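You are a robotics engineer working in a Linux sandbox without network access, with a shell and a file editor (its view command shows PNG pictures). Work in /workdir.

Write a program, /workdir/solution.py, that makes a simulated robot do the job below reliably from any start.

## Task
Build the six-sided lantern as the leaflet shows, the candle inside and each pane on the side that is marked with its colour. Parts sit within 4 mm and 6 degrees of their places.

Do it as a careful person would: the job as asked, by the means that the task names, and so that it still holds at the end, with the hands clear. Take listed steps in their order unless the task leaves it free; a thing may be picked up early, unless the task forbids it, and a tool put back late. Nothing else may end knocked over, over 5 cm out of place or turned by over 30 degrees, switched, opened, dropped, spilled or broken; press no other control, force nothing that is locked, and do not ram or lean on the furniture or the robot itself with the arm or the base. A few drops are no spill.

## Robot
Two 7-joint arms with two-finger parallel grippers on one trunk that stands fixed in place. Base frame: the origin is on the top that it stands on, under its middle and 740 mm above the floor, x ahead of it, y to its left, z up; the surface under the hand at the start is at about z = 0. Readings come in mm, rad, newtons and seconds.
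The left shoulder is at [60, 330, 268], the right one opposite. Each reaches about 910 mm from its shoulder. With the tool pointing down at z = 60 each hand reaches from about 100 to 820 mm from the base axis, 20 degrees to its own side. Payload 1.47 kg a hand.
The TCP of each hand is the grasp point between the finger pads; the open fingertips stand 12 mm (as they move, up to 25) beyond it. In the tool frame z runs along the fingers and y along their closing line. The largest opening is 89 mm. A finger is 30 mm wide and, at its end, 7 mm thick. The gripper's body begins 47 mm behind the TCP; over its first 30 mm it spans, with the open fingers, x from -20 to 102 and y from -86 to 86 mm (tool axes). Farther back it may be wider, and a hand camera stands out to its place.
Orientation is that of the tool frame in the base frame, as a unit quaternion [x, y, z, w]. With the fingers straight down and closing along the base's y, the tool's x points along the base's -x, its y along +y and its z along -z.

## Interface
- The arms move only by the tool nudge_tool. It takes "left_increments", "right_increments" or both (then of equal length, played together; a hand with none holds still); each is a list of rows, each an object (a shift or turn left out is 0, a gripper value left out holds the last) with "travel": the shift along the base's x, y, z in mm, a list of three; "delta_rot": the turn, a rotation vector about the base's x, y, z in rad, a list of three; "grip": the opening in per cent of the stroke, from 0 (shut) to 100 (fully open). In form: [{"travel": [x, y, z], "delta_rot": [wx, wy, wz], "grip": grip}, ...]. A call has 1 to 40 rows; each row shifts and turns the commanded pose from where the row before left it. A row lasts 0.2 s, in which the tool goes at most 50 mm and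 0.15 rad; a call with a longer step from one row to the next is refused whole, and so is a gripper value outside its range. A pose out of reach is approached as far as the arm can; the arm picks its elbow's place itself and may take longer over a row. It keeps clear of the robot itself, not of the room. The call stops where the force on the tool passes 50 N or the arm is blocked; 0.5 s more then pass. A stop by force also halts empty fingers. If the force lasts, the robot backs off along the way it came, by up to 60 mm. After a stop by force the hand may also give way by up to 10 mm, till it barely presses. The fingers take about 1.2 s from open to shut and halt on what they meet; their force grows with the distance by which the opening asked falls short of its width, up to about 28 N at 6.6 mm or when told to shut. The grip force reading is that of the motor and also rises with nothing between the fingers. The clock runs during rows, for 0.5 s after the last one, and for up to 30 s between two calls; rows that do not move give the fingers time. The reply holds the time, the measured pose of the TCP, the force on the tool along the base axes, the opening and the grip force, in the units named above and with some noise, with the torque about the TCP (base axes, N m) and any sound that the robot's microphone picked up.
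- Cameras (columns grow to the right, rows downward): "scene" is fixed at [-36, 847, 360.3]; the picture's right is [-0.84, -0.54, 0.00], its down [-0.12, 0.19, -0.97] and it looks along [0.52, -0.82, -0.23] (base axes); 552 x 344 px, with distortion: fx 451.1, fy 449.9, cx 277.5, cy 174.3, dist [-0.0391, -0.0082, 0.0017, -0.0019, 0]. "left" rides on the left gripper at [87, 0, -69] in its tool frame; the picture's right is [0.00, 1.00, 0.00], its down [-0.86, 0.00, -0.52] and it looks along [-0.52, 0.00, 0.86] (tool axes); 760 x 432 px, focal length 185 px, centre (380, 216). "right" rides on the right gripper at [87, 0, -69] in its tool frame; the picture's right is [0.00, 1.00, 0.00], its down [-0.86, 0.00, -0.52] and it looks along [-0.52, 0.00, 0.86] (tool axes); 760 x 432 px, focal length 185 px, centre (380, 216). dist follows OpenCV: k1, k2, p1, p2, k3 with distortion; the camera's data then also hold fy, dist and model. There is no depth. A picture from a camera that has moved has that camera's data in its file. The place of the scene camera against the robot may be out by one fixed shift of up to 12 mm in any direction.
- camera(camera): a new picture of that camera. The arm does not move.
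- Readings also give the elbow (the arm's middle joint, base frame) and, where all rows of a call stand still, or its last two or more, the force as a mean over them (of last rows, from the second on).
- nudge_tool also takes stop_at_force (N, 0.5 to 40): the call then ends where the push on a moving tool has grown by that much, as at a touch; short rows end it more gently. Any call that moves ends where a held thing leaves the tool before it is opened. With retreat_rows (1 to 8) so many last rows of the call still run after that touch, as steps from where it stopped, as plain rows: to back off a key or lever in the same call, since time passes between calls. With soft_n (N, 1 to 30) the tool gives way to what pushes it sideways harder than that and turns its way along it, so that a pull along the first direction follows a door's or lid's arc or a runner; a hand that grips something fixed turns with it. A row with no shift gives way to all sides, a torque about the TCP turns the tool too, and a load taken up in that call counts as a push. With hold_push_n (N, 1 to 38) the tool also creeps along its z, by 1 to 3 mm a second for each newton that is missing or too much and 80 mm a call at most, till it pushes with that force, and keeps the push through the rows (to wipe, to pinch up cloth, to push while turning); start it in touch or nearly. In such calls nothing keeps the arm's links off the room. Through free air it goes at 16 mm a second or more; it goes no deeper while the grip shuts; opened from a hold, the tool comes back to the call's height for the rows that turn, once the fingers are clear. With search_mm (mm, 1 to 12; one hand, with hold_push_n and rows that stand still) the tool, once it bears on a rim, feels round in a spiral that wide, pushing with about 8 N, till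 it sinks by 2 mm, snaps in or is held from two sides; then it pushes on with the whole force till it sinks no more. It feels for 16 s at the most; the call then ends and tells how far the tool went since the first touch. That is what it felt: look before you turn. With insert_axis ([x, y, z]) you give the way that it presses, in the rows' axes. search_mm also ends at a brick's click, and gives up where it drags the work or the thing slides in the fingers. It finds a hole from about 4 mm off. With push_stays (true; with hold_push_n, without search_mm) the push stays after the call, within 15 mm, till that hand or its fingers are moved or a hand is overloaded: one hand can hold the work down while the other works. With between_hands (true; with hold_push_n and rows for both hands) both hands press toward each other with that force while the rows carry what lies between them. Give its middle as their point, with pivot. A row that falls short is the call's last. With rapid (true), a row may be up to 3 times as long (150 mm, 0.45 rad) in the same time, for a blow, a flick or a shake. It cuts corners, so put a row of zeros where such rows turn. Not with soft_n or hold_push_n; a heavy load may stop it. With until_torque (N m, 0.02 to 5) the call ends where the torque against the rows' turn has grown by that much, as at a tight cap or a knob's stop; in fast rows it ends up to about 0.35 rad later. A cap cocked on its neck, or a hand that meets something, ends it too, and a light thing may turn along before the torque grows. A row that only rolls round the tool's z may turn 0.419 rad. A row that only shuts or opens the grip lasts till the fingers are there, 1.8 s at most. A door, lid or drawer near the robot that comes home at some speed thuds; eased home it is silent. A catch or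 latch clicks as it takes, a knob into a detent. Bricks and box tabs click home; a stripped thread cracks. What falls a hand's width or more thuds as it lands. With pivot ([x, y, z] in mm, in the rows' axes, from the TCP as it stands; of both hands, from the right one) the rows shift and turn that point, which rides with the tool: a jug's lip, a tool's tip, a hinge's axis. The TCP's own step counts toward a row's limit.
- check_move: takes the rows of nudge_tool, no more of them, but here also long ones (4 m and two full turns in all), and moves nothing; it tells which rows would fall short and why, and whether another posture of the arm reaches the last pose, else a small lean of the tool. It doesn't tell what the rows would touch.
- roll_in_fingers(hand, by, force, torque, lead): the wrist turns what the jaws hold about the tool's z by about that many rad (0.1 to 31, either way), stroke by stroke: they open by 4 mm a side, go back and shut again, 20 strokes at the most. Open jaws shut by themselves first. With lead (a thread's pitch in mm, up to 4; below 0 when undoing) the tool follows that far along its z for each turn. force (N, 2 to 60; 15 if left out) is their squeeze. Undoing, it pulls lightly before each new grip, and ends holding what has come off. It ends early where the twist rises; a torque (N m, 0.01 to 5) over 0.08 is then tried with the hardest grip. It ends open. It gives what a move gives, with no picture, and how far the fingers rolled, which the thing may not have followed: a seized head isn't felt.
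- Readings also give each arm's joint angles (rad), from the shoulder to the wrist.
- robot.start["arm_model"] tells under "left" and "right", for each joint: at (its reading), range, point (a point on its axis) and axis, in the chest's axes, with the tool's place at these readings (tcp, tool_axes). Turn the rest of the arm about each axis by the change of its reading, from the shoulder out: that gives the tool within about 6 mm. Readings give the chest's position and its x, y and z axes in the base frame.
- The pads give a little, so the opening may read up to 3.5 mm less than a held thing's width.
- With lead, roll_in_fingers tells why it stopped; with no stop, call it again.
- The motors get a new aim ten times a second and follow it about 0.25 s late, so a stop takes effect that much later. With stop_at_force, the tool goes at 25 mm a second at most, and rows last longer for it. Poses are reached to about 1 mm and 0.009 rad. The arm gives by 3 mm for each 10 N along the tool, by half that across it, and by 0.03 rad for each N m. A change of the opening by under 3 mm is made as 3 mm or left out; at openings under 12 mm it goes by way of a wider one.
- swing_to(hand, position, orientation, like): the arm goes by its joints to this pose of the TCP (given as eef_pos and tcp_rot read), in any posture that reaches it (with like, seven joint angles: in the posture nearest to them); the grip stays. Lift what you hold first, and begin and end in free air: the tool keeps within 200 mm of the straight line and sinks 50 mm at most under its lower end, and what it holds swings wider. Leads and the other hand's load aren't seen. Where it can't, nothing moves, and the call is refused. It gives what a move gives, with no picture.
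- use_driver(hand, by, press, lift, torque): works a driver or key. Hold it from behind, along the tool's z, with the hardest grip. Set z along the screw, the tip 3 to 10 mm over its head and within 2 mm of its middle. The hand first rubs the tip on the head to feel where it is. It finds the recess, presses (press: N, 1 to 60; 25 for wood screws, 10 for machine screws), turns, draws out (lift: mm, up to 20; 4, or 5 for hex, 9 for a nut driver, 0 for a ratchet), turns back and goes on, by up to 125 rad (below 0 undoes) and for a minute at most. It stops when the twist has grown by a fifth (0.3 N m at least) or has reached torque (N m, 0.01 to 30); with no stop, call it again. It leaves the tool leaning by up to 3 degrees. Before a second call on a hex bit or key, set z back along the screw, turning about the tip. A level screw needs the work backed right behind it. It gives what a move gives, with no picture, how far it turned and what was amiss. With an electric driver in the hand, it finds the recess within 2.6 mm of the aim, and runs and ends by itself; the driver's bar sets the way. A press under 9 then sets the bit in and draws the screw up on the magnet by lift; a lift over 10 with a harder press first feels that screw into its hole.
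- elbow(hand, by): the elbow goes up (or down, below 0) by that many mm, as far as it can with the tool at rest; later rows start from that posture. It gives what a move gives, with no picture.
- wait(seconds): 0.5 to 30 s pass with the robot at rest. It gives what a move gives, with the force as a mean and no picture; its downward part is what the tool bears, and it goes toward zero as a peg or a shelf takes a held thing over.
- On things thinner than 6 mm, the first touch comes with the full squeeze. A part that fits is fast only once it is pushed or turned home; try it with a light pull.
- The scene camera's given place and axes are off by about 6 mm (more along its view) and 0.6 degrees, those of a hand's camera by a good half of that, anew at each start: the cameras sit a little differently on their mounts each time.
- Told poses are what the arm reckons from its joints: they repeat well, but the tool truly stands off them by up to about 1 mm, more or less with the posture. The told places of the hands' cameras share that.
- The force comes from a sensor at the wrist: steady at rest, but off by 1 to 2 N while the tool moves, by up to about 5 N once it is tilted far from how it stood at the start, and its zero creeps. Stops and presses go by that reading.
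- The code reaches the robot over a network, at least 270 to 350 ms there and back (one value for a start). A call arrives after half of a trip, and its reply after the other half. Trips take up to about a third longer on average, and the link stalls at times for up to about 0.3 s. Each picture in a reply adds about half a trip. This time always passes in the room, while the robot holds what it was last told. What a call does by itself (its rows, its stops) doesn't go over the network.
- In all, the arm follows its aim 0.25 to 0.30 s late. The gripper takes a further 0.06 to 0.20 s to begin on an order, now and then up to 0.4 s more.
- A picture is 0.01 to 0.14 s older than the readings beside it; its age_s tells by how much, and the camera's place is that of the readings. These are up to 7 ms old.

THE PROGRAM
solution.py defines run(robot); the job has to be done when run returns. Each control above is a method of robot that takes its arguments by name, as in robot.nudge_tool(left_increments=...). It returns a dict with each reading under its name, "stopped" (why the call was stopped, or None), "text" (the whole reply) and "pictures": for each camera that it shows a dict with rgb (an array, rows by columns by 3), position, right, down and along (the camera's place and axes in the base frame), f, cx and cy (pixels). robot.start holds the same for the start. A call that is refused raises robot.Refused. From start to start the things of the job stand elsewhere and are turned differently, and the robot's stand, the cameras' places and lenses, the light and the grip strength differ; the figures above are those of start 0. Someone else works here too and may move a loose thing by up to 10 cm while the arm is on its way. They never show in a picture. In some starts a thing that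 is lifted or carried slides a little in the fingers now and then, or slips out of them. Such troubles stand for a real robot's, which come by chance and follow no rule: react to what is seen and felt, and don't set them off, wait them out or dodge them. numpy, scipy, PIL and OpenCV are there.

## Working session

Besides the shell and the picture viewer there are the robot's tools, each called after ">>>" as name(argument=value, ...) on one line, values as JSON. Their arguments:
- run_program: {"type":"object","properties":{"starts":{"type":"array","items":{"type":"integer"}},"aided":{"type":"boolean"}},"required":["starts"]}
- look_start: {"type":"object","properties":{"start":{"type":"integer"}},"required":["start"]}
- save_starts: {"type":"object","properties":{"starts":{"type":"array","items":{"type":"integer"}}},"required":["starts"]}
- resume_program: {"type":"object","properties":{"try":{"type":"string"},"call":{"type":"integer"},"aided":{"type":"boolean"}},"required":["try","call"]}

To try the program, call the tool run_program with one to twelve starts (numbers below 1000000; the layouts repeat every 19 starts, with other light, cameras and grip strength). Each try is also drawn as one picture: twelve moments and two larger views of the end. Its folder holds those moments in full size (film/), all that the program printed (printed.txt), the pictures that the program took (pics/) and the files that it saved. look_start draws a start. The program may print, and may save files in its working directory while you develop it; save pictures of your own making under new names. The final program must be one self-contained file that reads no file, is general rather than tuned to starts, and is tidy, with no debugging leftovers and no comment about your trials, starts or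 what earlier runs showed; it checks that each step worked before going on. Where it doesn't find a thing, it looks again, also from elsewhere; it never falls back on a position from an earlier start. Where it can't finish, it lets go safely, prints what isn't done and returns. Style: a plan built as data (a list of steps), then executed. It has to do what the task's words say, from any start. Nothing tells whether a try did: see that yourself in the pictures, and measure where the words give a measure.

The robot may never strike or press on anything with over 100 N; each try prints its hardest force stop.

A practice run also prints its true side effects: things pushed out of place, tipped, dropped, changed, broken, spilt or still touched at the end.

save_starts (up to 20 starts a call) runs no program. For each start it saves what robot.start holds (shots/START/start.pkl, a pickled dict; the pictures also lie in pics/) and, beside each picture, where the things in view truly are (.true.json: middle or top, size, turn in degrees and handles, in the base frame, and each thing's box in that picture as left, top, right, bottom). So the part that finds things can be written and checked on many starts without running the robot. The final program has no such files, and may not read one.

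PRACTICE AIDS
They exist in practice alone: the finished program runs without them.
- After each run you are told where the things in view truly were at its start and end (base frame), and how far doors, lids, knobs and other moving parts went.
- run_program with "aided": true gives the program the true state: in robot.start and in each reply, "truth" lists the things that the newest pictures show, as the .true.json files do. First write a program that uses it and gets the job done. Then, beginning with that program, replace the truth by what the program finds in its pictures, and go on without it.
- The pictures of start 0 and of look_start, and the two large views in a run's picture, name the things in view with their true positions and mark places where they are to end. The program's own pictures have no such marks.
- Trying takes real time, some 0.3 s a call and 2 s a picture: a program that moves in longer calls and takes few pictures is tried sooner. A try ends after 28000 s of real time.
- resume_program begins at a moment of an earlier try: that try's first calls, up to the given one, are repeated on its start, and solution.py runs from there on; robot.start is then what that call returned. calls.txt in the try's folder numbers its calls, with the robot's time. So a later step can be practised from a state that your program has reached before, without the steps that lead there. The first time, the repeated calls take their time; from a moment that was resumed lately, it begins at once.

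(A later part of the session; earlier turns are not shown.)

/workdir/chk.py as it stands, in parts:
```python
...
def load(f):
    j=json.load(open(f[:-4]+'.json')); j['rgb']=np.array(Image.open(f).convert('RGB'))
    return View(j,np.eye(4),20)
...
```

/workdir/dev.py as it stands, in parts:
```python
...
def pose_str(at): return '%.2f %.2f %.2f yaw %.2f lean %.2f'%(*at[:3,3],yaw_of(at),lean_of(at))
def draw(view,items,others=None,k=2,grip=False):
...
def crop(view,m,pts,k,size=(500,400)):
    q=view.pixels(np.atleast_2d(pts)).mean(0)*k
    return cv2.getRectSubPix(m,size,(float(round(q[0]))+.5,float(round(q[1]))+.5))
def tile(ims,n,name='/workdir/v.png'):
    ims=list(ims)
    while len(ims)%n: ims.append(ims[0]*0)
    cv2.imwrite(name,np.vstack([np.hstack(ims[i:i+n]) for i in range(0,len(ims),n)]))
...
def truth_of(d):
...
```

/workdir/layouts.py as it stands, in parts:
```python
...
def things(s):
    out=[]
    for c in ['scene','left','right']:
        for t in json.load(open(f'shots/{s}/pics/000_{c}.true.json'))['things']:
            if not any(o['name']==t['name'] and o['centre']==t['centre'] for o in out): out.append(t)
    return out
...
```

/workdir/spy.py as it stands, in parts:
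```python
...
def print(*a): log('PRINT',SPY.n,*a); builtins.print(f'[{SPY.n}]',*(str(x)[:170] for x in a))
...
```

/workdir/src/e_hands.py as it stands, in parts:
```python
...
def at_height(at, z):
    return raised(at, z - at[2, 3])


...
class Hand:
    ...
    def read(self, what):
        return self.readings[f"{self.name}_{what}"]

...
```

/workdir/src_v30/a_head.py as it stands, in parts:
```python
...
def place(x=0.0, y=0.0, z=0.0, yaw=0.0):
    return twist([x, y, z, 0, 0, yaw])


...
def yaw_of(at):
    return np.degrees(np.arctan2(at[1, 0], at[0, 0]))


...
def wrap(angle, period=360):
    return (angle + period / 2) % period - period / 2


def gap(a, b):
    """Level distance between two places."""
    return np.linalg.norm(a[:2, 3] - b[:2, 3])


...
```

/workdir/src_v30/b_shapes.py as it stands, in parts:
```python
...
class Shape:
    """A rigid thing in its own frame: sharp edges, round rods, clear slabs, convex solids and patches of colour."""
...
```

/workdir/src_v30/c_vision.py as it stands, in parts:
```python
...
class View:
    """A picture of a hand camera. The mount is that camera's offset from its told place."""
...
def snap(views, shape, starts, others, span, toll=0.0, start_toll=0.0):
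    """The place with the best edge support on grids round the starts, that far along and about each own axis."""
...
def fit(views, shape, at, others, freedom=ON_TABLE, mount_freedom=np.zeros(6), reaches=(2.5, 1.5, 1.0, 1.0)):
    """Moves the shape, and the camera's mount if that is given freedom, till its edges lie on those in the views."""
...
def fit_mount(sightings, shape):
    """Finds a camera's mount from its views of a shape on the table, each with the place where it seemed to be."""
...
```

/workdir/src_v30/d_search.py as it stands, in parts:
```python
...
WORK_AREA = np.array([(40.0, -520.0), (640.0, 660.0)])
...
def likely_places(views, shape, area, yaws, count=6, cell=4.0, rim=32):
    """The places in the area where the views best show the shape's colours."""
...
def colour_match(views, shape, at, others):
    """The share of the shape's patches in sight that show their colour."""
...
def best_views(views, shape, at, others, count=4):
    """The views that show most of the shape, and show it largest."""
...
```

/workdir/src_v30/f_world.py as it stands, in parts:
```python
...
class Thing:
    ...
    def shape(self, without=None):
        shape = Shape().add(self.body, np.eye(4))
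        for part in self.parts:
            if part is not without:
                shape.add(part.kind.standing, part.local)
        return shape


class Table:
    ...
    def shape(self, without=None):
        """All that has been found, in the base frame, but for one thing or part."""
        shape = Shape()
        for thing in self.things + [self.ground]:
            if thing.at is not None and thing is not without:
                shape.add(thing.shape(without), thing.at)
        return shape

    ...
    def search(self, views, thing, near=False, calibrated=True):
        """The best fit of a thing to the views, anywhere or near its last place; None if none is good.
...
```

View /workdir/v.png

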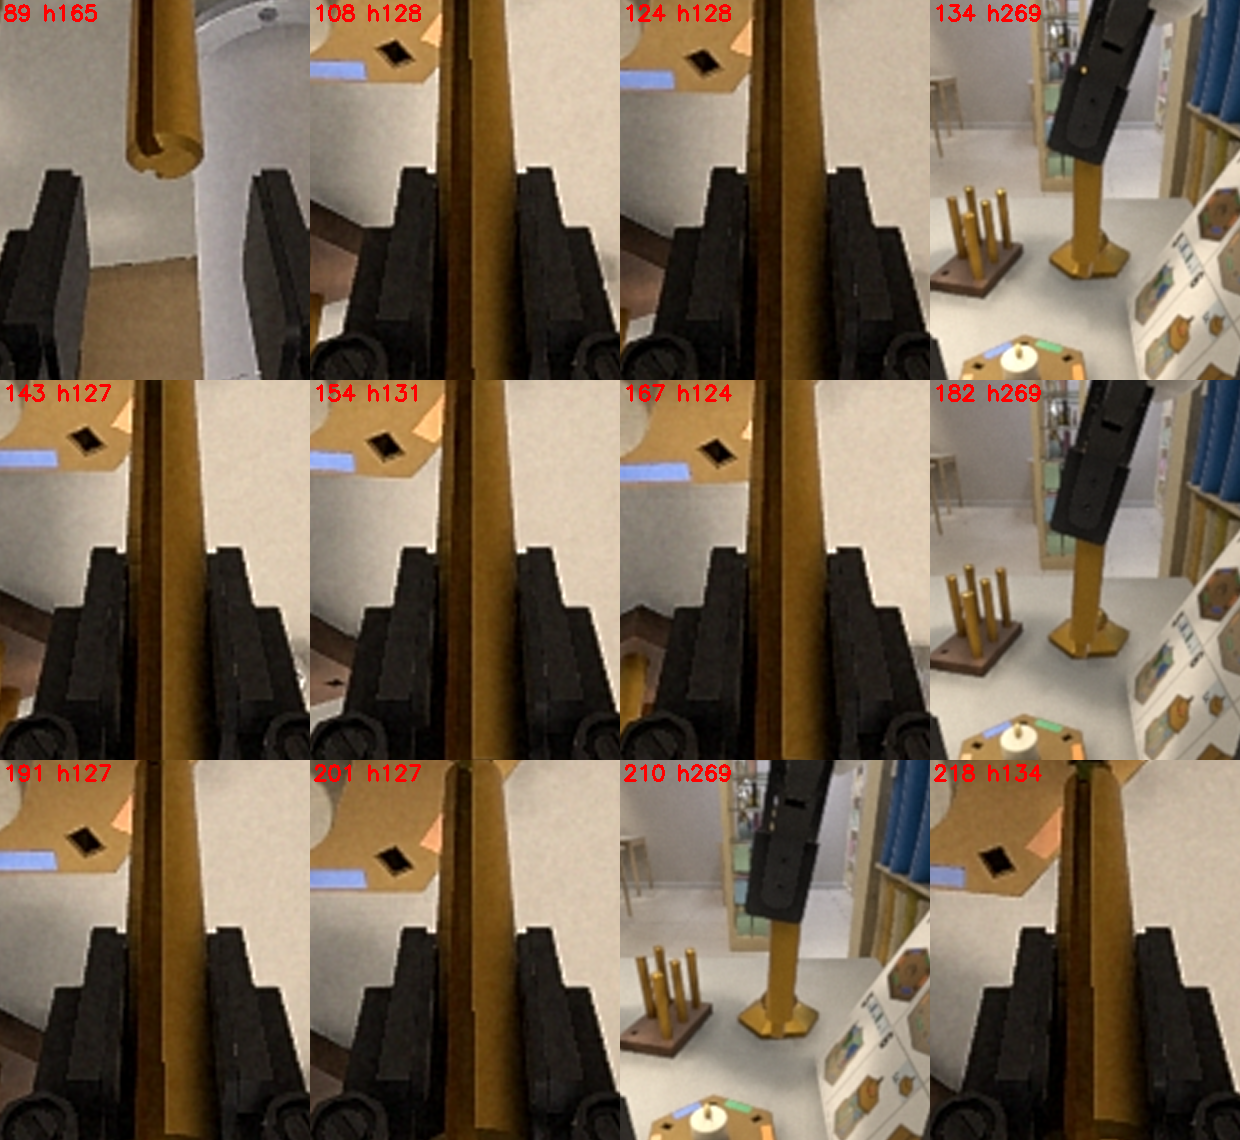

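>>> run_program(starts=[67,68,69,70,71,72,73,74,75,84])

```text
start 67: the program ran to its end; ended at 1055 s after 541 calls; force stops 0; side effects: none; picture: runs/038_start67/film.png
truly, at the start (base frame, mm): lantern plinth middle [368.0, 31.0, 11.0], turned -42.0 degrees; lantern post middle [194.0, 331.0, 70.0], turned -104.0 degrees; lantern post middle [180.0, 277.0, 70.0], turned -104.0 degrees; lantern post middle [167.0, 224.0, 70.0], turned -104.0 degrees; lantern post middle [252.0, 316.0, 70.0], turned -104.0 degrees; lantern post middle [238.0, 263.0, 70.0], turned -104.0 degrees; lantern post middle [225.0, 209.0, 70.0], turned -104.0 degrees; orange pane middle [242.0, -158.0, 62.0], turned -84.0 degrees; green pane middle [297.0, -153.0, 62.0], turned -84.0 degrees; blue pane middle [250.0, -242.0, 62.0], turned -84.0 degrees; orange pane middle [360.0, -231.0, 62.0], turned -84.0 degrees; green pane middle [348.0, -148.0, 62.0], turned -84.0 degrees; blue pane middle [305.0, -236.0, 62.0], turned -84.0 degrees; flameless votive middle [214.0, -41.0, 34.0], turned 155.0 degrees; lantern roof middle [415.0, 375.0, 51.0], turned -116.0 degrees; pane holder middle [299.0, -195.0, 12.0], turned -84.0 degrees
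truly, at the end (base frame, mm): lantern plinth middle [368.0, 31.0, 11.0], turned -42.0 degrees; lantern post middle [323.0, 71.0, 70.0], turned 138.0 degrees; lantern post middle [311.0, 12.0, 70.0], turned -162.0 degrees; lantern post middle [355.0, -27.0, 70.0], turned -103.0 degrees; lantern post middle [413.0, -9.0, 70.0], turned -42.0 degrees; lantern post middle [380.0, 90.0, 70.0], turned 78.0 degrees; lantern post middle [425.0, 50.0, 70.0], turned 18.0 degrees; orange pane middle [419.0, 21.0, 76.0], turned -102.0 degrees; green pane middle [403.0, 70.0, 76.0], turned -42.0 degrees; blue pane middle [351.0, 81.0, 76.0], turned -162.0 degrees; orange pane middle [317.0, 42.0, 76.0], turned -101.0 degrees; green pane middle [333.0, -7.0, 76.0], turned -42.0 degrees; blue pane middle [384.0, -18.0, 76.0], turned -161.0 degrees; lantern roof middle [368.0, 30.0, 173.0], turned -162.0 degrees; pane holder middle [299.0, -195.0, 12.0], turned -84.0 degrees; leaflet middle [625.0, -124.0, 133.0], turned -90.0 degrees
post: the left arm did not get there (stopped in row 11 (left hand): the held thing left the tool; the commanded pose is now the measured one)
orange pane: the right arm did not get there (stopped in row 5 (right hand): the held thing left the tool; the commanded pose is now the measured one)
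The lantern is built.

start 68: the program ran to its end; ended at 871 s after 455 calls; force stops 0; side effects: none; picture: runs/038_start68/film.png
truly, at the start (base frame, mm): lantern plinth middle [206.0, -37.0, 11.0], turned 73.0 degrees; lantern post middle [288.0, 243.0, 70.0], turned -82.0 degrees; lantern post middle [297.0, 188.0, 70.0], turned -82.0 degrees; lantern post middle [305.0, 134.0, 70.0], turned -82.0 degrees; lantern post middle [348.0, 252.0, 70.0], turned -82.0 degrees; lantern post middle [356.0, 197.0, 70.0], turned -82.0 degrees; lantern post middle [364.0, 143.0, 70.0], turned -82.0 degrees; orange pane middle [270.0, -251.0, 62.0], turned -76.0 degrees; green pane middle [323.0, -237.0, 62.0], turned -76.0 degrees; blue pane middle [290.0, -332.0, 62.0], turned -76.0 degrees; orange pane middle [397.0, -305.0, 62.0], turned -76.0 degrees; green pane middle [373.0, -225.0, 62.0], turned -76.0 degrees; blue pane middle [343.0, -319.0, 62.0], turned -76.0 degrees; flameless votive middle [405.0, 43.0, 34.0], turned -82.0 degrees; lantern roof middle [535.0, 220.0, 51.0], turned 3.0 degrees; pane holder middle [331.0, -279.0, 12.0], turned -76.0 degrees
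truly, at the end (base frame, mm): lantern plinth middle [206.0, -37.0, 11.0], turned 73.0 degrees; lantern post middle [189.0, -94.0, 70.0], turned -107.0 degrees; lantern post middle [247.0, -80.0, 70.0], turned -47.0 degrees; lantern post middle [224.0, 21.0, 70.0], turned 73.0 degrees; lantern post middle [264.0, -23.0, 70.0], turned 13.0 degrees; orange pane middle [218.0, -87.0, 76.0], turned 14.0 degrees; green pane middle [255.0, -52.0, 76.0], turned -107.0 degrees; blue pane middle [244.0, -1.0, 76.0], turned 133.0 degrees; orange pane middle [195.0, 14.0, 76.0], turned 13.0 degrees; lantern roof middle [206.0, -38.0, 173.0], turned -47.0 degrees; leaflet middle [580.0, -199.0, 133.0], turned -95.0 degrees; pane holder middle [331.0, -279.0, 12.0], turned -76.0 degrees; post holder middle [326.0, 193.0, 11.0], turned -82.0 degrees
The lantern is built.

start 69: the program ran to its end; ended at 846 s after 439 calls; force stops 0; side effects: none; picture: runs/038_start69/film.png
truly, at the start (base frame, mm): lantern plinth middle [347.0, 21.0, 11.0], turned -101.0 degrees; lantern post middle [222.0, 305.0, 70.0], turned -73.0 degrees; lantern post middle [239.0, 252.0, 70.0], turned -73.0 degrees; lantern post middle [255.0, 199.0, 70.0], turned -73.0 degrees; lantern post middle [280.0, 322.0, 70.0], turned -73.0 degrees; lantern post middle [296.0, 270.0, 70.0], turned -73.0 degrees; lantern post middle [312.0, 217.0, 70.0], turned -73.0 degrees; orange pane middle [264.0, -172.0, 62.0], turned -81.0 degrees; green pane middle [319.0, -163.0, 62.0], turned -81.0 degrees; blue pane middle [278.0, -255.0, 62.0], turned -81.0 degrees; orange pane middle [387.0, -237.0, 62.0], turned -81.0 degrees; green pane middle [369.0, -155.0, 62.0], turned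 -81.0 degrees; blue pane middle [332.0, -246.0, 62.0], turned -81.0 degrees; flameless votive middle [200.0, 47.0, 34.0], turned -19.0 degrees; lantern roof middle [593.0, 288.0, 51.0], turned -41.0 degrees; leaflet middle [579.0, -77.0, 133.0], turned -99.0 degrees
truly, at the end (base frame, mm): lantern plinth middle [347.0, 21.0, 11.0], turned -101.0 degrees; lantern post middle [290.0, 1.0, 70.0], turned -161.0 degrees; lantern post middle [336.0, -38.0, 70.0], turned -100.0 degrees; lantern post middle [358.0, 80.0, 70.0], turned 80.0 degrees; lantern post middle [301.0, 60.0, 70.0], turned 139.0 degrees; lantern post middle [392.0, -18.0, 70.0], turned -41.0 degrees; lantern post middle [403.0, 41.0, 70.0], turned 20.0 degrees; orange pane middle [364.0, -28.0, 76.0], turned -160.0 degrees; green pane middle [398.0, 12.0, 76.0], turned -101.0 degrees; blue pane middle [381.0, 61.0, 76.0], turned -41.0 degrees; orange pane middle [329.0, 70.0, 76.0], turned -161.0 degrees; green pane middle [296.0, 31.0, 76.0], turned -101.0 degrees; blue pane middle [313.0, -18.0, 76.0], turned -40.0 degrees; lantern roof middle [346.0, 20.0, 173.0], turned -101.0 degrees; pane holder middle [323.0, -205.0, 12.0], turned -81.0 degrees; post holder middle [267.0, 261.0, 11.0], turned -73.0 degrees
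The lantern is built.

start 70: the program ran to its end; ended at 104 s after 51 calls; force stops 0; side effects: none; picture: runs/038_start70/film.png
truly, at the start (base frame, mm): lantern plinth middle [367.0, 56.0, 11.0], turned 112.0 degrees; lantern post middle [108.0, 210.0, 70.0], turned -77.0 degrees; lantern post middle [121.0, 157.0, 70.0], turned -77.0 degrees; lantern post middle [133.0, 103.0, 70.0], turned -77.0 degrees; lantern post middle [166.0, 224.0, 70.0], turned -77.0 degrees; lantern post middle [179.0, 171.0, 70.0], turned -77.0 degrees; lantern post middle [192.0, 117.0, 70.0], turned -77.0 degrees; orange pane middle [317.0, -120.0, 62.0], turned -100.0 degrees; green pane middle [371.0, -130.0, 62.0], turned -100.0 degrees; blue pane middle [302.0, -203.0, 62.0], turned -100.0 degrees; orange pane middle [410.0, -223.0, 62.0], turned -100.0 degrees; green pane middle [422.0, -139.0, 62.0], turned -100.0 degrees; blue pane middle [356.0, -213.0, 62.0], turned -100.0 degrees; flameless votive middle [215.0, -73.0, 34.0], turned 22.0 degrees; lantern roof middle [448.0, 380.0, 51.0], turned -110.0 degrees; leaflet middle [589.0, -16.0, 133.0], turned -87.0 degrees
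truly, at the end (base frame, mm): lantern plinth middle [367.0, 56.0, 11.0], turned 112.0 degrees; lantern post middle [108.0, 210.0, 70.0], turned -77.0 degrees; lantern post middle [121.0, 157.0, 70.0], turned -77.0 degrees; lantern post middle [133.0, 103.0, 70.0], turned -77.0 degrees; lantern post middle [166.0, 224.0, 70.0], turned -77.0 degrees; lantern post middle [179.0, 171.0, 70.0], turned -77.0 degrees; lantern post middle [192.0, 117.0, 70.0], turned -77.0 degrees; orange pane middle [317.0, -120.0, 62.0], turned -100.0 degrees; green pane middle [371.0, -130.0, 62.0], turned -100.0 degrees; blue pane middle [302.0, -203.0, 62.0], turned -100.0 degrees; orange pane middle [410.0, -223.0, 62.0], turned -100.0 degrees; green pane middle [422.0, -139.0, 62.0], turned -100.0 degrees; blue pane middle [356.0, -213.0, 62.0], turned -100.0 degrees; flameless votive middle [215.0, -73.0, 34.0], turned 22.0 degrees; lantern roof middle [448.0, 380.0, 51.0], turned -110.0 degrees; pane holder middle [362.0, -171.0, 12.0], turned -100.0 degrees
Stopped: not found: post holder.
Not done: candle, post, post, post, post, post, post, blue pane, green pane, orange pane, blue pane, green pane, orange pane, roof.

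start 71: the program ran to its end; ended at 924 s after 480 calls; force stops 0; side effects: none; picture: runs/038_start71/film.png
truly, at the start (base frame, mm): lantern plinth middle [260.0, -1.0, 11.0], turned 85.0 degrees; lantern post middle [280.0, 283.0, 70.0], turned -112.0 degrees; lantern post middle [259.0, 232.0, 70.0], turned -112.0 degrees; lantern post middle [239.0, 181.0, 70.0], turned -112.0 degrees; lantern post middle [336.0, 260.0, 70.0], turned -112.0 degrees; lantern post middle [315.0, 209.0, 70.0], turned -112.0 degrees; lantern post middle [294.0, 158.0, 70.0], turned -112.0 degrees; orange pane middle [279.0, -224.0, 62.0], turned -68.0 degrees; green pane middle [331.0, -203.0, 62.0], turned -68.0 degrees; blue pane middle [310.0, -302.0, 62.0], turned -68.0 degrees; orange pane middle [413.0, -261.0, 62.0], turned -68.0 degrees; green pane middle [378.0, -184.0, 62.0], turned -68.0 degrees; blue pane middle [362.0, -281.0, 62.0], turned -68.0 degrees; flameless votive middle [427.0, -94.0, 34.0], turned 175.0 degrees; lantern roof middle [532.0, 325.0, 51.0], turned 134.0 degrees; leaflet middle [582.0, -48.0, 133.0], turned -88.0 degrees
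truly, at the end (base frame, mm): lantern plinth middle [260.0, -1.0, 11.0], turned 85.0 degrees; lantern post middle [210.0, 34.0, 70.0], turned 146.0 degrees; lantern post middle [205.0, -26.0, 70.0], turned -155.0 degrees; lantern post middle [255.0, -61.0, 70.0], turned -94.0 degrees; lantern post middle [309.0, -35.0, 70.0], turned -35.0 degrees; lantern post middle [314.0, 25.0, 70.0], turned 26.0 degrees; orange pane middle [282.0, -47.0, 76.0], turned -154.0 degrees; green pane middle [312.0, -5.0, 76.0], turned -95.0 degrees; green pane middle [207.0, 3.0, 76.0], turned -95.0 degrees; lantern roof middle [259.0, -2.0, 173.0], turned 85.0 degrees; pane holder middle [344.0, -243.0, 12.0], turned -68.0 degrees; post holder middle [287.0, 220.0, 11.0], turned -112.0 degrees; leaflet middle [582.0, -48.0, 133.0], turned -88.0 degrees
The lantern is built.

start 72: the program ran to its end; ended at 884 s after 462 calls; force stops 0; side effects: none; picture: runs/038_start72/film.png
truly, at the start (base frame, mm): lantern plinth middle [200.0, -16.0, 11.0], turned -12.0 degrees; lantern post middle [306.0, 285.0, 70.0], turned -122.0 degrees; lantern post middle [277.0, 239.0, 70.0], turned -122.0 degrees; lantern post middle [248.0, 192.0, 70.0], turned -122.0 degrees; lantern post middle [357.0, 254.0, 70.0], turned -122.0 degrees; lantern post middle [328.0, 207.0, 70.0], turned -122.0 degrees; lantern post middle [299.0, 160.0, 70.0], turned -122.0 degrees; orange pane middle [223.0, -163.0, 62.0], turned -120.0 degrees; green pane middle [271.0, -190.0, 62.0], turned -120.0 degrees; blue pane middle [181.0, -236.0, 62.0], turned -120.0 degrees; orange pane middle [277.0, -291.0, 62.0], turned -120.0 degrees; green pane middle [315.0, -216.0,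 62.0], turned -120.0 degrees; blue pane middle [229.0, -263.0, 62.0], turned -120.0 degrees; flameless votive middle [389.0, 9.0, 34.0], turned 44.0 degrees; lantern roof middle [520.0, 326.0, 51.0], turned 45.0 degrees; pane holder middle [248.0, -226.0, 12.0], turned -120.0 degrees
truly, at the end (base frame, mm): lantern plinth middle [200.0, -16.0, 11.0], turned -12.0 degrees; lantern post middle [160.0, -60.0, 70.0], turned -132.0 degrees; lantern post middle [259.0, -28.0, 70.0], turned -11.0 degrees; lantern post middle [240.0, 29.0, 70.0], turned 47.0 degrees; lantern post middle [219.0, -73.0, 70.0], turned -73.0 degrees; orange pane middle [249.0, 0.0, 76.0], turned -72.0 degrees; green pane middle [190.0, -66.0, 76.0], turned 168.0 degrees; blue pane middle [239.0, -51.0, 76.0], turned -132.0 degrees; lantern roof middle [201.0, -17.0, 173.0], turned -11.0 degrees; post holder middle [302.0, 223.0, 11.0], turned -122.0 degrees; pane holder middle [248.0, -226.0, 12.0], turned -120.0 degrees; leaflet middle [657.0, -35.0, 133.0], turned -88.0 degrees
The lantern is built.

start 73: the program ran to its end; ended at 916 s after 468 calls; force stops 0; side effects: none; picture: runs/038_start73/film.png
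truly, at the start (base frame, mm): lantern plinth middle [290.0, 22.0, 11.0], turned 19.0 degrees; lantern post middle [271.0, 306.0, 70.0], turned -105.0 degrees; lantern post middle [257.0, 253.0, 70.0], turned -105.0 degrees; lantern post middle [243.0, 200.0, 70.0], turned -105.0 degrees; lantern post middle [329.0, 291.0, 70.0], turned -105.0 degrees; lantern post middle [315.0, 237.0, 70.0], turned -105.0 degrees; lantern post middle [301.0, 184.0, 70.0], turned -105.0 degrees; orange pane middle [188.0, -142.0, 62.0], turned -114.0 degrees; green pane middle [238.0, -164.0, 62.0], turned -114.0 degrees; blue pane middle [154.0, -218.0, 62.0], turned -114.0 degrees; orange pane middle [254.0, -264.0, 62.0], turned -114.0 degrees; green pane middle [285.0, -186.0, 62.0], turned -114.0 degrees; blue pane middle [204.0, -241.0, 62.0], turned -114.0 degrees; flameless votive middle [459.0, 84.0, 34.0], turned 147.0 degrees; lantern roof middle [506.0, 301.0, 51.0], turned 92.0 degrees; post holder middle [286.0, 245.0, 11.0], turned -105.0 degrees
truly, at the end (base frame, mm): lantern plinth middle [290.0, 22.0, 11.0], turned 19.0 degrees; lantern post middle [234.0, 2.0, 70.0], turned -161.0 degrees; lantern post middle [279.0, -37.0, 70.0], turned -101.0 degrees; lantern post middle [336.0, -17.0, 70.0], turned -41.0 degrees; lantern post middle [347.0, 41.0, 70.0], turned 19.0 degrees; green pane middle [307.0, -27.0, 76.0], turned -161.0 degrees; blue pane middle [342.0, 12.0, 76.0], turned -101.0 degrees; lantern roof middle [291.0, 21.0, 173.0], turned 19.0 degrees; post holder middle [286.0, 245.0, 11.0], turned -105.0 degrees; pane holder middle [219.0, -202.0, 12.0], turned -115.0 degrees; leaflet middle [629.0, -50.0, 133.0], turned -90.0 degrees
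The lantern is built.

start 74: the program ran to its end; ended at 809 s after 435 calls; force stops 0; side effects: none; picture: runs/038_start74/film.png
truly, at the start (base frame, mm): lantern plinth middle [366.0, 42.0, 11.0], turned -26.0 degrees; lantern post middle [257.0, 358.0, 70.0], turned -103.0 degrees; lantern post middle [245.0, 304.0, 70.0], turned -103.0 degrees; lantern post middle [232.0, 250.0, 70.0], turned -103.0 degrees; lantern post middle [316.0, 344.0, 70.0], turned -103.0 degrees; lantern post middle [303.0, 290.0, 70.0], turned -103.0 degrees; lantern post middle [291.0, 237.0, 70.0], turned -103.0 degrees; orange pane middle [354.0, -127.0, 62.0], turned -93.0 degrees; green pane middle [408.0, -129.0, 62.0], turned -93.0 degrees; blue pane middle [350.0, -211.0, 62.0], turned -93.0 degrees; orange pane middle [460.0, -216.0, 62.0], turned -93.0 degrees; green pane middle [460.0, -132.0, 62.0], turned -93.0 degrees; blue pane middle [405.0, -213.0, 62.0], turned -93.0 degrees; flameless votive middle [221.0, 164.0, 34.0], turned -90.0 degrees; lantern roof middle [493.0, 341.0, 51.0], turned -30.0 degrees; pane holder middle [405.0, -171.0, 12.0], turned -93.0 degrees
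truly, at the end (base frame, mm): lantern plinth middle [367.0, 42.0, 11.0], turned -26.0 degrees; lantern post middle [371.0, -18.0, 70.0], turned -87.0 degrees; lantern post middle [316.0, 8.0, 70.0], turned -145.0 degrees; lantern post middle [313.0, 68.0, 70.0], turned 153.0 degrees; lantern post middle [417.0, 75.0, 70.0], turned 34.0 degrees; lantern post middle [363.0, 102.0, 70.0], turned 94.0 degrees; lantern post middle [420.0, 15.0, 70.0], turned -26.0 degrees; orange pane middle [419.0, 45.0, 76.0], turned -87.0 degrees; green pane middle [389.0, 89.0, 76.0], turned 153.0 degrees; blue pane middle [338.0, 85.0, 76.0], turned -146.0 degrees; orange pane middle [314.0, 38.0, 76.0], turned -86.0 degrees; green pane middle [344.0, -5.0, 76.0], turned 154.0 degrees; blue pane middle [395.0, -1.0, 76.0], turned -146.0 degrees; lantern roof middle [367.0, 41.0, 173.0], turned -86.0 degrees; post holder middle [274.0, 297.0, 11.0], turned -103.0 degrees; pane holder middle [404.0, -171.0, 12.0], turned -93.0 degrees
The lantern is built.

start 75: the program ran to its end; ended at 877 s after 454 calls; force stops 0; side effects: none; picture: runs/038_start75/film.png
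truly, at the start (base frame, mm): lantern plinth middle [177.0, -45.0, 11.0], turned -100.0 degrees; lantern post middle [197.0, 261.0, 70.0], turned -93.0 degrees; lantern post middle [194.0, 207.0, 70.0], turned -93.0 degrees; lantern post middle [191.0, 152.0, 70.0], turned -93.0 degrees; lantern post middle [257.0, 258.0, 70.0], turned -93.0 degrees; lantern post middle [254.0, 203.0, 70.0], turned -93.0 degrees; lantern post middle [251.0, 148.0, 70.0], turned -93.0 degrees; orange pane middle [419.0, -149.0, 62.0], turned -122.0 degrees; green pane middle [466.0, -179.0, 62.0], turned -122.0 degrees; blue pane middle [374.0, -220.0, 62.0], turned -122.0 degrees; orange pane middle [467.0, -279.0, 62.0], turned -122.0 degrees; green pane middle [509.0, -206.0, 62.0], turned -122.0 degrees; blue pane middle [421.0, -250.0, 62.0], turned -122.0 degrees; flameless votive middle [348.0, 46.0, 34.0], turned 75.0 degrees; lantern roof middle [582.0, 303.0, 51.0], turned 7.0 degrees; leaflet middle [662.0, -41.0, 133.0], turned -90.0 degrees
truly, at the end (base frame, mm): lantern plinth middle [177.0, -45.0, 11.0], turned -100.0 degrees; lantern post middle [131.0, -6.0, 70.0], turned 140.0 degrees; lantern post middle [121.0, -65.0, 70.0], turned -160.0 degrees; lantern post middle [166.0, -104.0, 70.0], turned -101.0 degrees; lantern post middle [234.0, -25.0, 70.0], turned 20.0 degrees; lantern post middle [223.0, -84.0, 70.0], turned -41.0 degrees; orange pane middle [195.0, -94.0, 76.0], turned -161.0 degrees; green pane middle [229.0, -55.0, 76.0], turned -101.0 degrees; green pane middle [126.0, -36.0, 76.0], turned 80.0 degrees; lantern roof middle [177.0, -46.0, 173.0], turned -40.0 degrees; pane holder middle [442.0, -213.0, 12.0], turned -122.0 degrees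; post holder middle [224.0, 205.0, 11.0], turned -93.0 degrees; leaflet middle [662.0, -41.0, 133.0], turned -90.0 degrees
The lantern is built.

start 84: the program ran to its end; ended at 1021 s after 519 calls; force stops 0; side effects: none; picture: runs/038_start84/film.png
truly, at the start (base frame, mm): lantern plinth middle [350.0, 128.0, 11.0], turned 157.0 degrees; lantern post middle [218.0, 467.0, 70.0], turned -105.0 degrees; lantern post middle [204.0, 414.0, 70.0], turned -105.0 degrees; lantern post middle [190.0, 361.0, 70.0], turned -105.0 degrees; lantern post middle [276.0, 452.0, 70.0], turned -105.0 degrees; lantern post middle [262.0, 399.0, 70.0], turned -105.0 degrees; lantern post middle [248.0, 345.0, 70.0], turned -105.0 degrees; orange pane middle [255.0, -46.0, 62.0], turned -92.0 degrees; green pane middle [310.0, -48.0, 62.0], turned -92.0 degrees; blue pane middle [252.0, -130.0, 62.0], turned -92.0 degrees; orange pane middle [362.0, -134.0, 62.0], turned -92.0 degrees; green pane middle [361.0, -49.0, 62.0], turned -92.0 degrees; blue pane middle [307.0, -132.0, 62.0], turned -92.0 degrees; flameless votive middle [178.0, 163.0, 34.0], turned -93.0 degrees; lantern roof middle [428.0, 441.0, 51.0], turned -54.0 degrees; leaflet middle [579.0, 100.0, 133.0], turned -90.0 degrees
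truly, at the end (base frame, mm): lantern plinth middle [350.0, 128.0, 11.0], turned 157.0 degrees; lantern post middle [357.0, 69.0, 70.0], turned -83.0 degrees; lantern post middle [343.0, 188.0, 70.0], turned 97.0 degrees; lantern post middle [302.0, 92.0, 70.0], turned -143.0 degrees; lantern post middle [398.0, 164.0, 70.0], turned 37.0 degrees; lantern post middle [405.0, 104.0, 70.0], turned -23.0 degrees; lantern post middle [295.0, 152.0, 70.0], turned 158.0 degrees; orange pane middle [299.0, 122.0, 76.0], turned -83.0 degrees; green pane middle [330.0, 81.0, 76.0], turned 157.0 degrees; blue pane middle [381.0, 87.0, 76.0], turned -144.0 degrees; green pane middle [370.0, 176.0, 76.0], turned 157.0 degrees; blue pane middle [319.0, 170.0, 76.0], turned -144.0 degrees; lantern roof middle [350.0, 129.0, 173.0], turned -83.0 degrees; leaflet middle [579.0, 100.0, 133.0], turned -90.0 degrees; post holder middle [233.0, 406.0, 11.0], turned -105.0 degrees; pane holder middle [306.0, -90.0, 12.0], turned -92.0 degrees
post: the left arm did not get there (stopped in row 7 (left hand): the held thing left the tool; the commanded pose is now the measured one)
The lantern is built.
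```

```bash
cd /workdir; cat runs/038_start70/calls.txt | awk '{printf "%s:%s ",$1,$4}'; echo; ls runs/038_start70/pics | grep png | tr '\n' ' '; cat > replay.py <<'EOF'
# offline survey from a plain run's pictures
exec(open('dev.py').read())
from PIL import Image
def pics(run,s,limit=999):
    out=[]
    for f in sorted(glob.glob(f'/workdir/runs/{run:03d}_start{s}/pics/*.png')):
        if 'scene' in f or os.path.basename(f).startswith('000'): continue
        j=json.load(open(f[:-4]+'.json')); j['rgb']=np.array(Image.open(f).convert('RGB'))
        v=View(j,np.eye(4),88.8); v.hand=f[:-4].split('_')[-1]; v.n=int(os.path.basename(f)[:3]); out.append(v)
        if len(out)>=limit: break
    return out
def calibrated(V):
    T=Table(); T.plinth.at=at_height(T.search(V[:4],T.plinth,calibrated=False).at,0)
    for group in (V[4:8],V[8:12]):
        S=[]
        for v in group:
            f=T.search([v],T.plinth,near=True,calibrated=False)
            if f: T.plinth.at=at_height(f.at,0); S.append((v,f.at))
        f=fit_mount(S,T.plinth.body); T.plinth.at=f.at; m=S[0][0].mount
        for v in V:
            if v.hand==group[0].hand: v.mount=m
    return T
EOF
cat > /tmp/r1.py <<'EOF'
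exec(open('replay.py').read())
V=pics(38,70); print([(v.n,v.hand[0]) for v in V])
T=calibrated(V)
for th in T.things:
    if th.at is None and th.name!='post holder':
        f=T.search(V[:12],th); th.at=f and f.at; print(th.name,f and (pose_str(f.at),f.share))
th=T.things[2]; true=place(150,163.7,0,-77); shape=th.shape(); others=T.shape(without=th)
for n in (12,len(V)):
    print('views',n)
    for at in likely_places(V[:n],shape,WORK_AREA,np.arange(0,180,5))+[true]:
        best=best_views(V[:n],shape,at,others,2)
        a=snap(best,shape,[at],others,8*th.freedom); f=fit(best,shape,a,others,20*th.freedom)
        print(pose_str(at),'->',pose_str(f.at),'%.2f'%f.share,f.count,[v.n for v in best],'%.2f'%colour_match(best,shape,f.at,others))
ims=[]
for v in V:
    m=draw(v,[(shape,true)],k=2); m=crop(v,m,[[150,164,40]],2,(250,250)); cv2.putText(m,str(v.n),(3,20),0,0.7,(0,0,255),2); ims.append(m)
tile(ims,5)
EOF
python3 /tmp/r1.py
```

```text
1:swing_to 2:camera 3:nudge_tool 4:swing_to 5:camera 6:swing_to 7:camera 8:swing_to 9:camera 10:swing_to 11:nudge_tool 12:camera 13:nudge_tool 14:camera 15:nudge_tool 16:camera 17:nudge_tool 18:camera 19:nudge_tool 20:swing_to 21:swing_to 22:nudge_tool 23:camera 24:nudge_tool 25:camera 26:nudge_tool 27:camera 28:nudge_tool 29:camera 30:nudge_tool 31:swing_to 32:swing_to 33:camera 34:swing_to 35:camera 36:swing_to 37:camera 38:swing_to 39:camera 40:swing_to 41:swing_to 42:camera 43:swing_to 44:swing_to 45:camera 46:swing_to 47:camera 48:swing_to 49:camera 50:swing_to 51:swing_to 
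000_left.png 000_right.png 000_scene.png 002_right.png 006_left.png 009_left.png 011_right.png 015_right.png 017_right.png 020_right.png 022_right.png 029_left.png 032_left.png 034_left.png 037_left.png 043_right.png 045_left.png 048_left.png 050_left.png 054_right.png 058_left.png 061_left.png 063_right.png [(2, 'r'), (6, 'l'), (9, 'l'), (11, 'r'), (15, 'r'), (17, 'r'), (20, 'r'), (22, 'r'), (29, 'l'), (32, 'l'), (34, 'l'), (37, 'l'), (43, 'r'), (45, 'l'), (48, 'l'), (50, 'l'), (54, 'r'), (58, 'l'), (61, 'l'), (63, 'r')]
roof ('448.30 380.44 0.00 yaw 10.07 lean 0.00', np.float64(0.979933110367893))
pane holder ('362.68 -171.39 0.00 yaw 80.20 lean 0.00', np.float64(0.8638573743922204))
candle ('213.25 -73.32 0.00 yaw 0.00 lean 0.00', np.float64(0.5490196078431373))
views 12
144.00 168.00 0.00 yaw 105.00 lean 0.00 -> 147.20 161.62 0.00 yaw 103.61 lean 0.00 0.63 1081 [20, 37] 0.60
368.00 -140.00 0.00 yaw 170.00 lean 0.00 -> 373.40 -144.07 0.00 yaw 169.87 lean 0.00 0.32 508 [17, 15] 0.57
124.00 132.00 0.00 yaw 15.00 lean 0.00 -> 125.77 129.48 0.00 yaw 15.13 lean 0.00 0.42 1111 [37, 20] 0.51
368.00 -140.00 0.00 yaw 0.00 lean 0.00 -> 371.41 -142.09 0.00 yaw -8.73 lean 0.00 0.43 799 [15, 11] 0.74
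636.00 588.00 0.00 yaw 45.00 lean 0.00 -> 636.36 582.20 0.00 yaw 40.80 lean 0.00 0.23 698 [22, 6] 0.51
636.00 588.00 0.00 yaw 130.00 lean 0.00 -> 645.12 588.15 0.00 yaw 131.03 lean 0.00 0.23 594 [22, 6] 0.49
150.00 163.70 0.00 yaw -77.00 lean 0.00 -> 147.19 161.62 0.00 yaw -76.39 lean 0.00 0.64 1081 [20, 37] 0.60
views 20
148.00 164.00 0.00 yaw 100.00 lean 0.00 -> 147.19 161.62 0.00 yaw 103.61 lean 0.00 0.63 1081 [20, 37] 0.60
368.00 -136.00 0.00 yaw 170.00 lean 0.00 -> 371.01 -141.13 0.00 yaw 170.69 lean 0.00 0.36 895 [54, 63] 0.72
132.00 132.00 0.00 yaw 10.00 lean 0.00 -> 125.74 129.47 0.00 yaw 15.13 lean 0.00 0.41 1111 [20, 37] 0.51
368.00 -140.00 0.00 yaw 0.00 lean 0.00 -> 360.40 -143.96 0.00 yaw -6.57 lean 0.00 0.34 723 [54, 63] 0.54
636.00 600.00 0.00 yaw 170.00 lean 0.00 -> 640.35 591.75 0.00 yaw 160.25 lean 0.00 0.24 863 [48, 22] 0.48
636.00 576.00 0.00 yaw 60.00 lean 0.00 -> 626.46 576.71 0.00 yaw 53.59 lean 0.00 0.15 919 [48, 6] 0.50
150.00 163.70 0.00 yaw -77.00 lean 0.00 -> 147.03 161.79 0.00 yaw -76.34 lean 0.00 0.94 1216 [20, 63] 0.59
```

View /workdir/v.png

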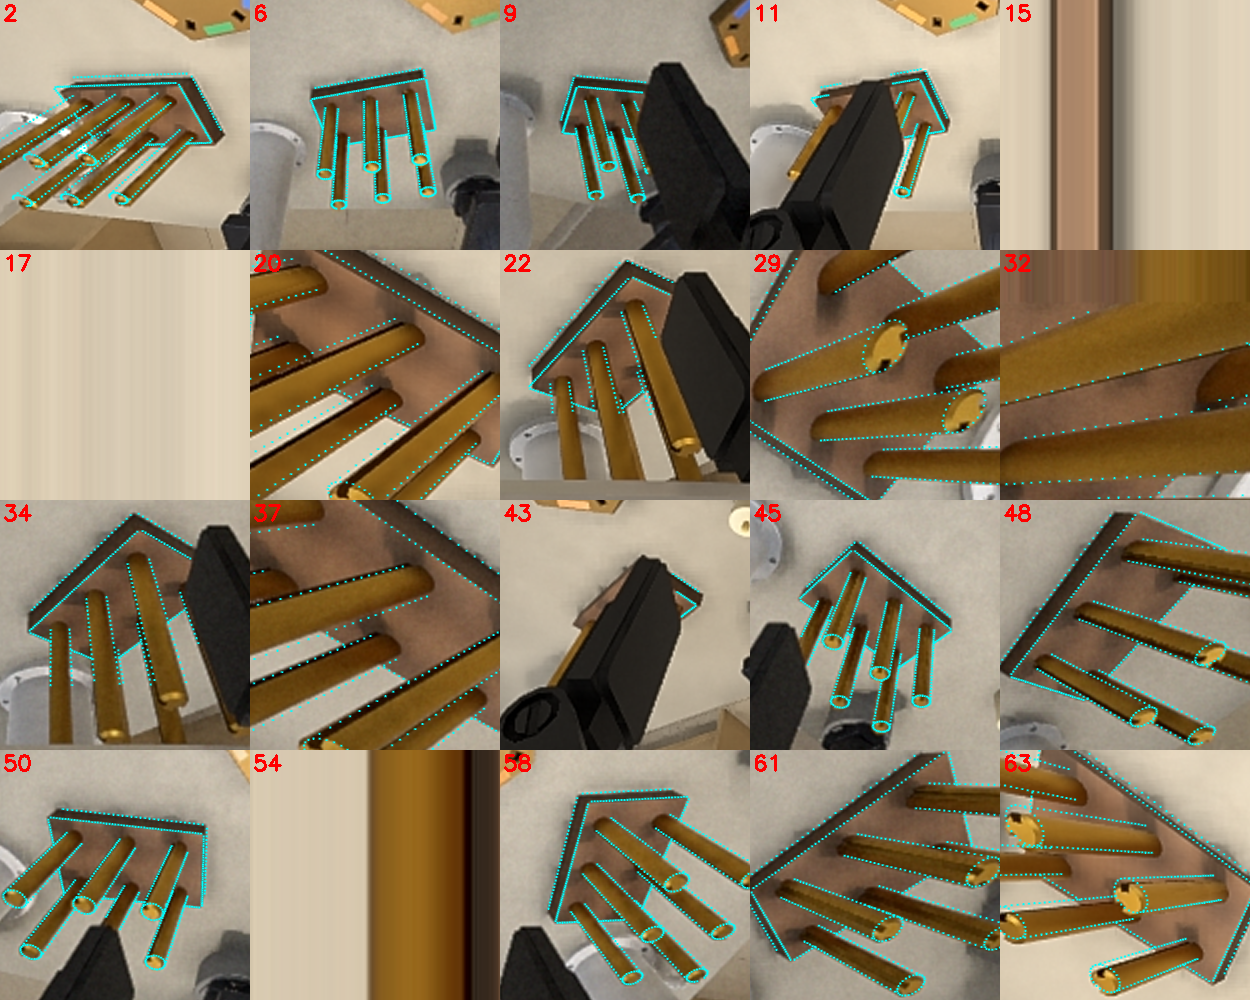

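```bash
cd /workdir; cat > t60.py <<'EOF'
# survey margins: joint fit against separate fits, and each hand's error against the truth
exec(open('replay.py').read())
TR={}
for s in range(19):
    ds=[d for d in sorted(glob.glob('runs/0[123]*_start*')) if int(d.split('start')[-1])%19==s and glob.glob(d+'/p0*.pkl')]
    for d in ds[::-1]:
        try: TR[s]=truth_of(d); break
        except Exception as e: pass
KEY={'roof':'roof','post holder':'posts','pane holder':'panes','candle':'candle'}
for a in sys.argv[1:]:
    run,s=map(int,a.split(':')); V=pics(run,s,12); T=calibrated(V); tr=TR[s%19]; out=[]
    for h in ('right','left'):
        f=fit([v for v in V[4:] if v.hand==h],T.plinth.body,T.plinth.at,Shape())
        out.append(f"{h[0]} {(f.at-tr['plinth'])[:2,3].round(1)} s{f.share:.2f}")
    for th in T.things[1:]:
        shape,others=th.shape(),T.shape(without=th); good=[];bad=[(0,0)]
        for at in likely_places(V,shape,WORK_AREA,np.arange(0,max(th.period,5),5)):
            best=best_views(V,shape,at,others,2); at=snap(best,shape,[at],others,8*th.freedom)
            f=fit(best,shape,at,others,20*th.freedom); F=[fit([v],shape,f.at,others,2*th.freedom) for v in best]
            sep=sum(x.share*x.count for x in F)/max(1,sum(x.count for x in F))
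            ok=gap(f.at,tr[KEY[th.name]])<6 and (not th.period or abs(wrap(yaw_of(f.at)-yaw_of(tr[KEY[th.name]]),th.period))<5)
            if f.count>=30: (good if ok else bad).append((f.share,sep,f.at))
        g=max(good,key=lambda x:x[0],default=(0,0,None)); th.at=g[2]
        out.append(f'{th.name[:4]} {g[0]:.2f}>{g[1]:.2f} ({max(b[0] for b in bad):.2f}>{max(b[1] for b in bad):.2f})')
    print(s,' | '.join(out),flush=True)
EOF
(OMP_NUM_THREADS=1 python3 t60.py 37:{57..66} > /tmp/o1 2>&1 & OMP_NUM_THREADS=1 python3 t60.py 38:{67..75} 38:84 > /tmp/o2 2>&1 & wait); cat /tmp/o1 /tmp/o2
```

```text
57 r [-0.5  0.6] s0.88 | l [0.  2.6] s0.94 | roof 0.75>0.99 (0.42>0.51) | post 0.68>0.93 (0.39>0.40) | pane 0.71>0.86 (0.38>0.41) | cand 0.88>0.88 (0.19>0.20)
58 r [-0.1 -2.3] s0.89 | l [-0.2 -0.6] s0.94 | roof 0.94>0.96 (0.37>0.41) | post 0.81>0.91 (0.37>0.43) | pane 0.93>0.95 (0.55>0.58) | cand 0.92>0.95 (0.38>0.37)
59 r [-1.2 -0.5] s0.92 | l [-0.5  0.7] s0.93 | roof 1.00>1.00 (0.53>0.53) | post 0.88>0.88 (0.42>0.46) | pane 0.89>0.87 (0.56>0.58) | cand 0.93>0.92 (0.15>0.20)
60 r [-0.1  0. ] s0.90 | l [-0.3 -0.3] s0.86 | roof 0.96>0.96 (0.37>0.47) | post 0.85>0.87 (0.46>0.48) | pane 0.89>0.90 (0.53>0.59) | cand 0.87>0.87 (0.15>0.17)
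61 r [ 0.5 -0.3] s0.88 | l [-0.  -0.4] s0.93 | roof 0.79>0.89 (0.55>0.66) | post 0.89>0.90 (0.47>0.46) | pane 0.83>0.91 (0.48>0.54) | cand 0.97>0.94 (0.14>0.15)
62 r [0.  1.5] s0.93 | l [0.9 0.6] s0.93 | roof 0.79>0.92 (0.49>0.65) | post 0.85>0.89 (0.46>0.62) | pane 0.89>0.96 (0.59>0.72) | cand 0.83>0.93 (0.32>0.31)
63 r [-0.1 -0.8] s0.95 | l [-0.6 -0.3] s0.98 | roof 0.92>0.99 (0.45>0.50) | post 0.84>0.94 (0.49>0.54) | pane 0.90>0.97 (0.69>0.70) | cand 0.64>0.63 (0.19>0.24)
64 r [0.8 0.3] s0.91 | l [ 0.6 -1.2] s0.91 | roof 0.94>1.00 (0.42>1.00) | post 0.93>0.93 (0.48>0.52) | pane 0.92>0.91 (0.66>0.65) | cand 0.95>0.96 (0.21>0.29)
65 r [-0.  -1.5] s0.91 | l [-1.  -0.6] s0.95 | roof 0.85>0.97 (0.37>0.66) | post 0.87>0.94 (0.53>0.53) | pane 0.87>0.93 (0.58>0.58) | cand 0.95>0.95 (0.35>0.34)
66 r [ 0.8 -0.8] s0.95 | l [0.3 0. ] s0.94 | roof 0.96>0.99 (0.57>0.57) | post 0.80>0.89 (0.44>0.44) | pane 0.89>0.95 (0.58>0.58) | cand 0.89>0.89 (0.29>0.29)
67 r [-1.3  0.9] s0.92 | l [0.4 1.3] s0.96 | roof 0.93>0.99 (0.54>0.58) | post 0.96>0.96 (0.50>0.51) | pane 0.94>0.94 (0.63>0.64) | cand 0.91>0.93 (0.37>0.36)
68 r [-1.3 -0. ] s0.92 | l [-0.   0.5] s0.92 | roof 0.99>0.99 (0.45>0.47) | post 0.92>0.96 (0.49>0.49) | pane 0.86>0.88 (0.57>0.59) | cand 0.96>0.97 (0.32>0.65)
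69 r [-3.1 -0.1] s0.94 | l [-1.3  0.7] s0.94 | roof 0.94>0.99 (0.50>0.99) | post 0.90>0.93 (0.45>0.45) | pane 0.90>0.94 (0.66>0.65) | cand 0.94>0.97 (0.35>0.35)
70 r [-1.6  0.5] s0.93 | l [-0.1  0.7] s0.94 | roof 0.98>0.98 (0.45>0.54) | post 0.63>0.71 (0.55>0.56) | pane 0.86>0.88 (0.61>0.63) | cand 0.55>0.93 (0.40>0.45)
71 r [-0.7  0.1] s0.94 | l [-1.1  0.2] s0.93 | roof 1.00>1.00 (0.48>0.48) | post 0.82>0.92 (0.41>0.41) | pane 0.95>0.94 (0.61>0.61) | cand 0.61>0.96 (0.15>0.19)
72 r [-1.  -0.2] s0.91 | l [0.  1.7] s0.95 | roof 0.89>0.95 (0.38>0.46) | post 0.83>0.90 (0.43>0.42) | pane 0.81>0.96 (0.65>0.67) | cand 0.68>0.98 (0.18>0.17)
73 r [ 0.4 -1.4] s0.95 | l [ 0.3 -1.3] s0.92 | roof 0.92>0.95 (0.34>0.37) | post 0.71>0.93 (0.51>0.51) | pane 0.88>0.88 (0.62>0.68) | cand 0.65>0.93 (0.23>0.25)
74 r [-0.4 -0.4] s0.94 | l [ 0.9 -0.8] s0.95 | roof 0.87>0.99 (0.47>0.69) | post 0.95>0.95 (0.49>0.51) | pane 0.85>0.84 (0.59>0.62) | cand 0.95>0.98 (0.23>0.26)
75 r [ 1.7 -1.3] s0.89 | l [ 0.6 -1.1] s0.92 | roof 0.99>0.99 (0.46>0.88) | post 0.57>0.91 (0.36>0.54) | pane 0.87>0.88 (0.57>0.61) | cand 0.97>0.99 (0.03>0.02)
84 r [ 1.  -0.6] s0.95 | l [-0.4 -0.1] s0.91 | roof 0.98>0.98 (0.37>0.38) | post 0.94>0.95 (0.45>0.48) | pane 0.89>0.95 (0.62>0.68) | cand 0.85>0.88 (0.32>0.34)
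```

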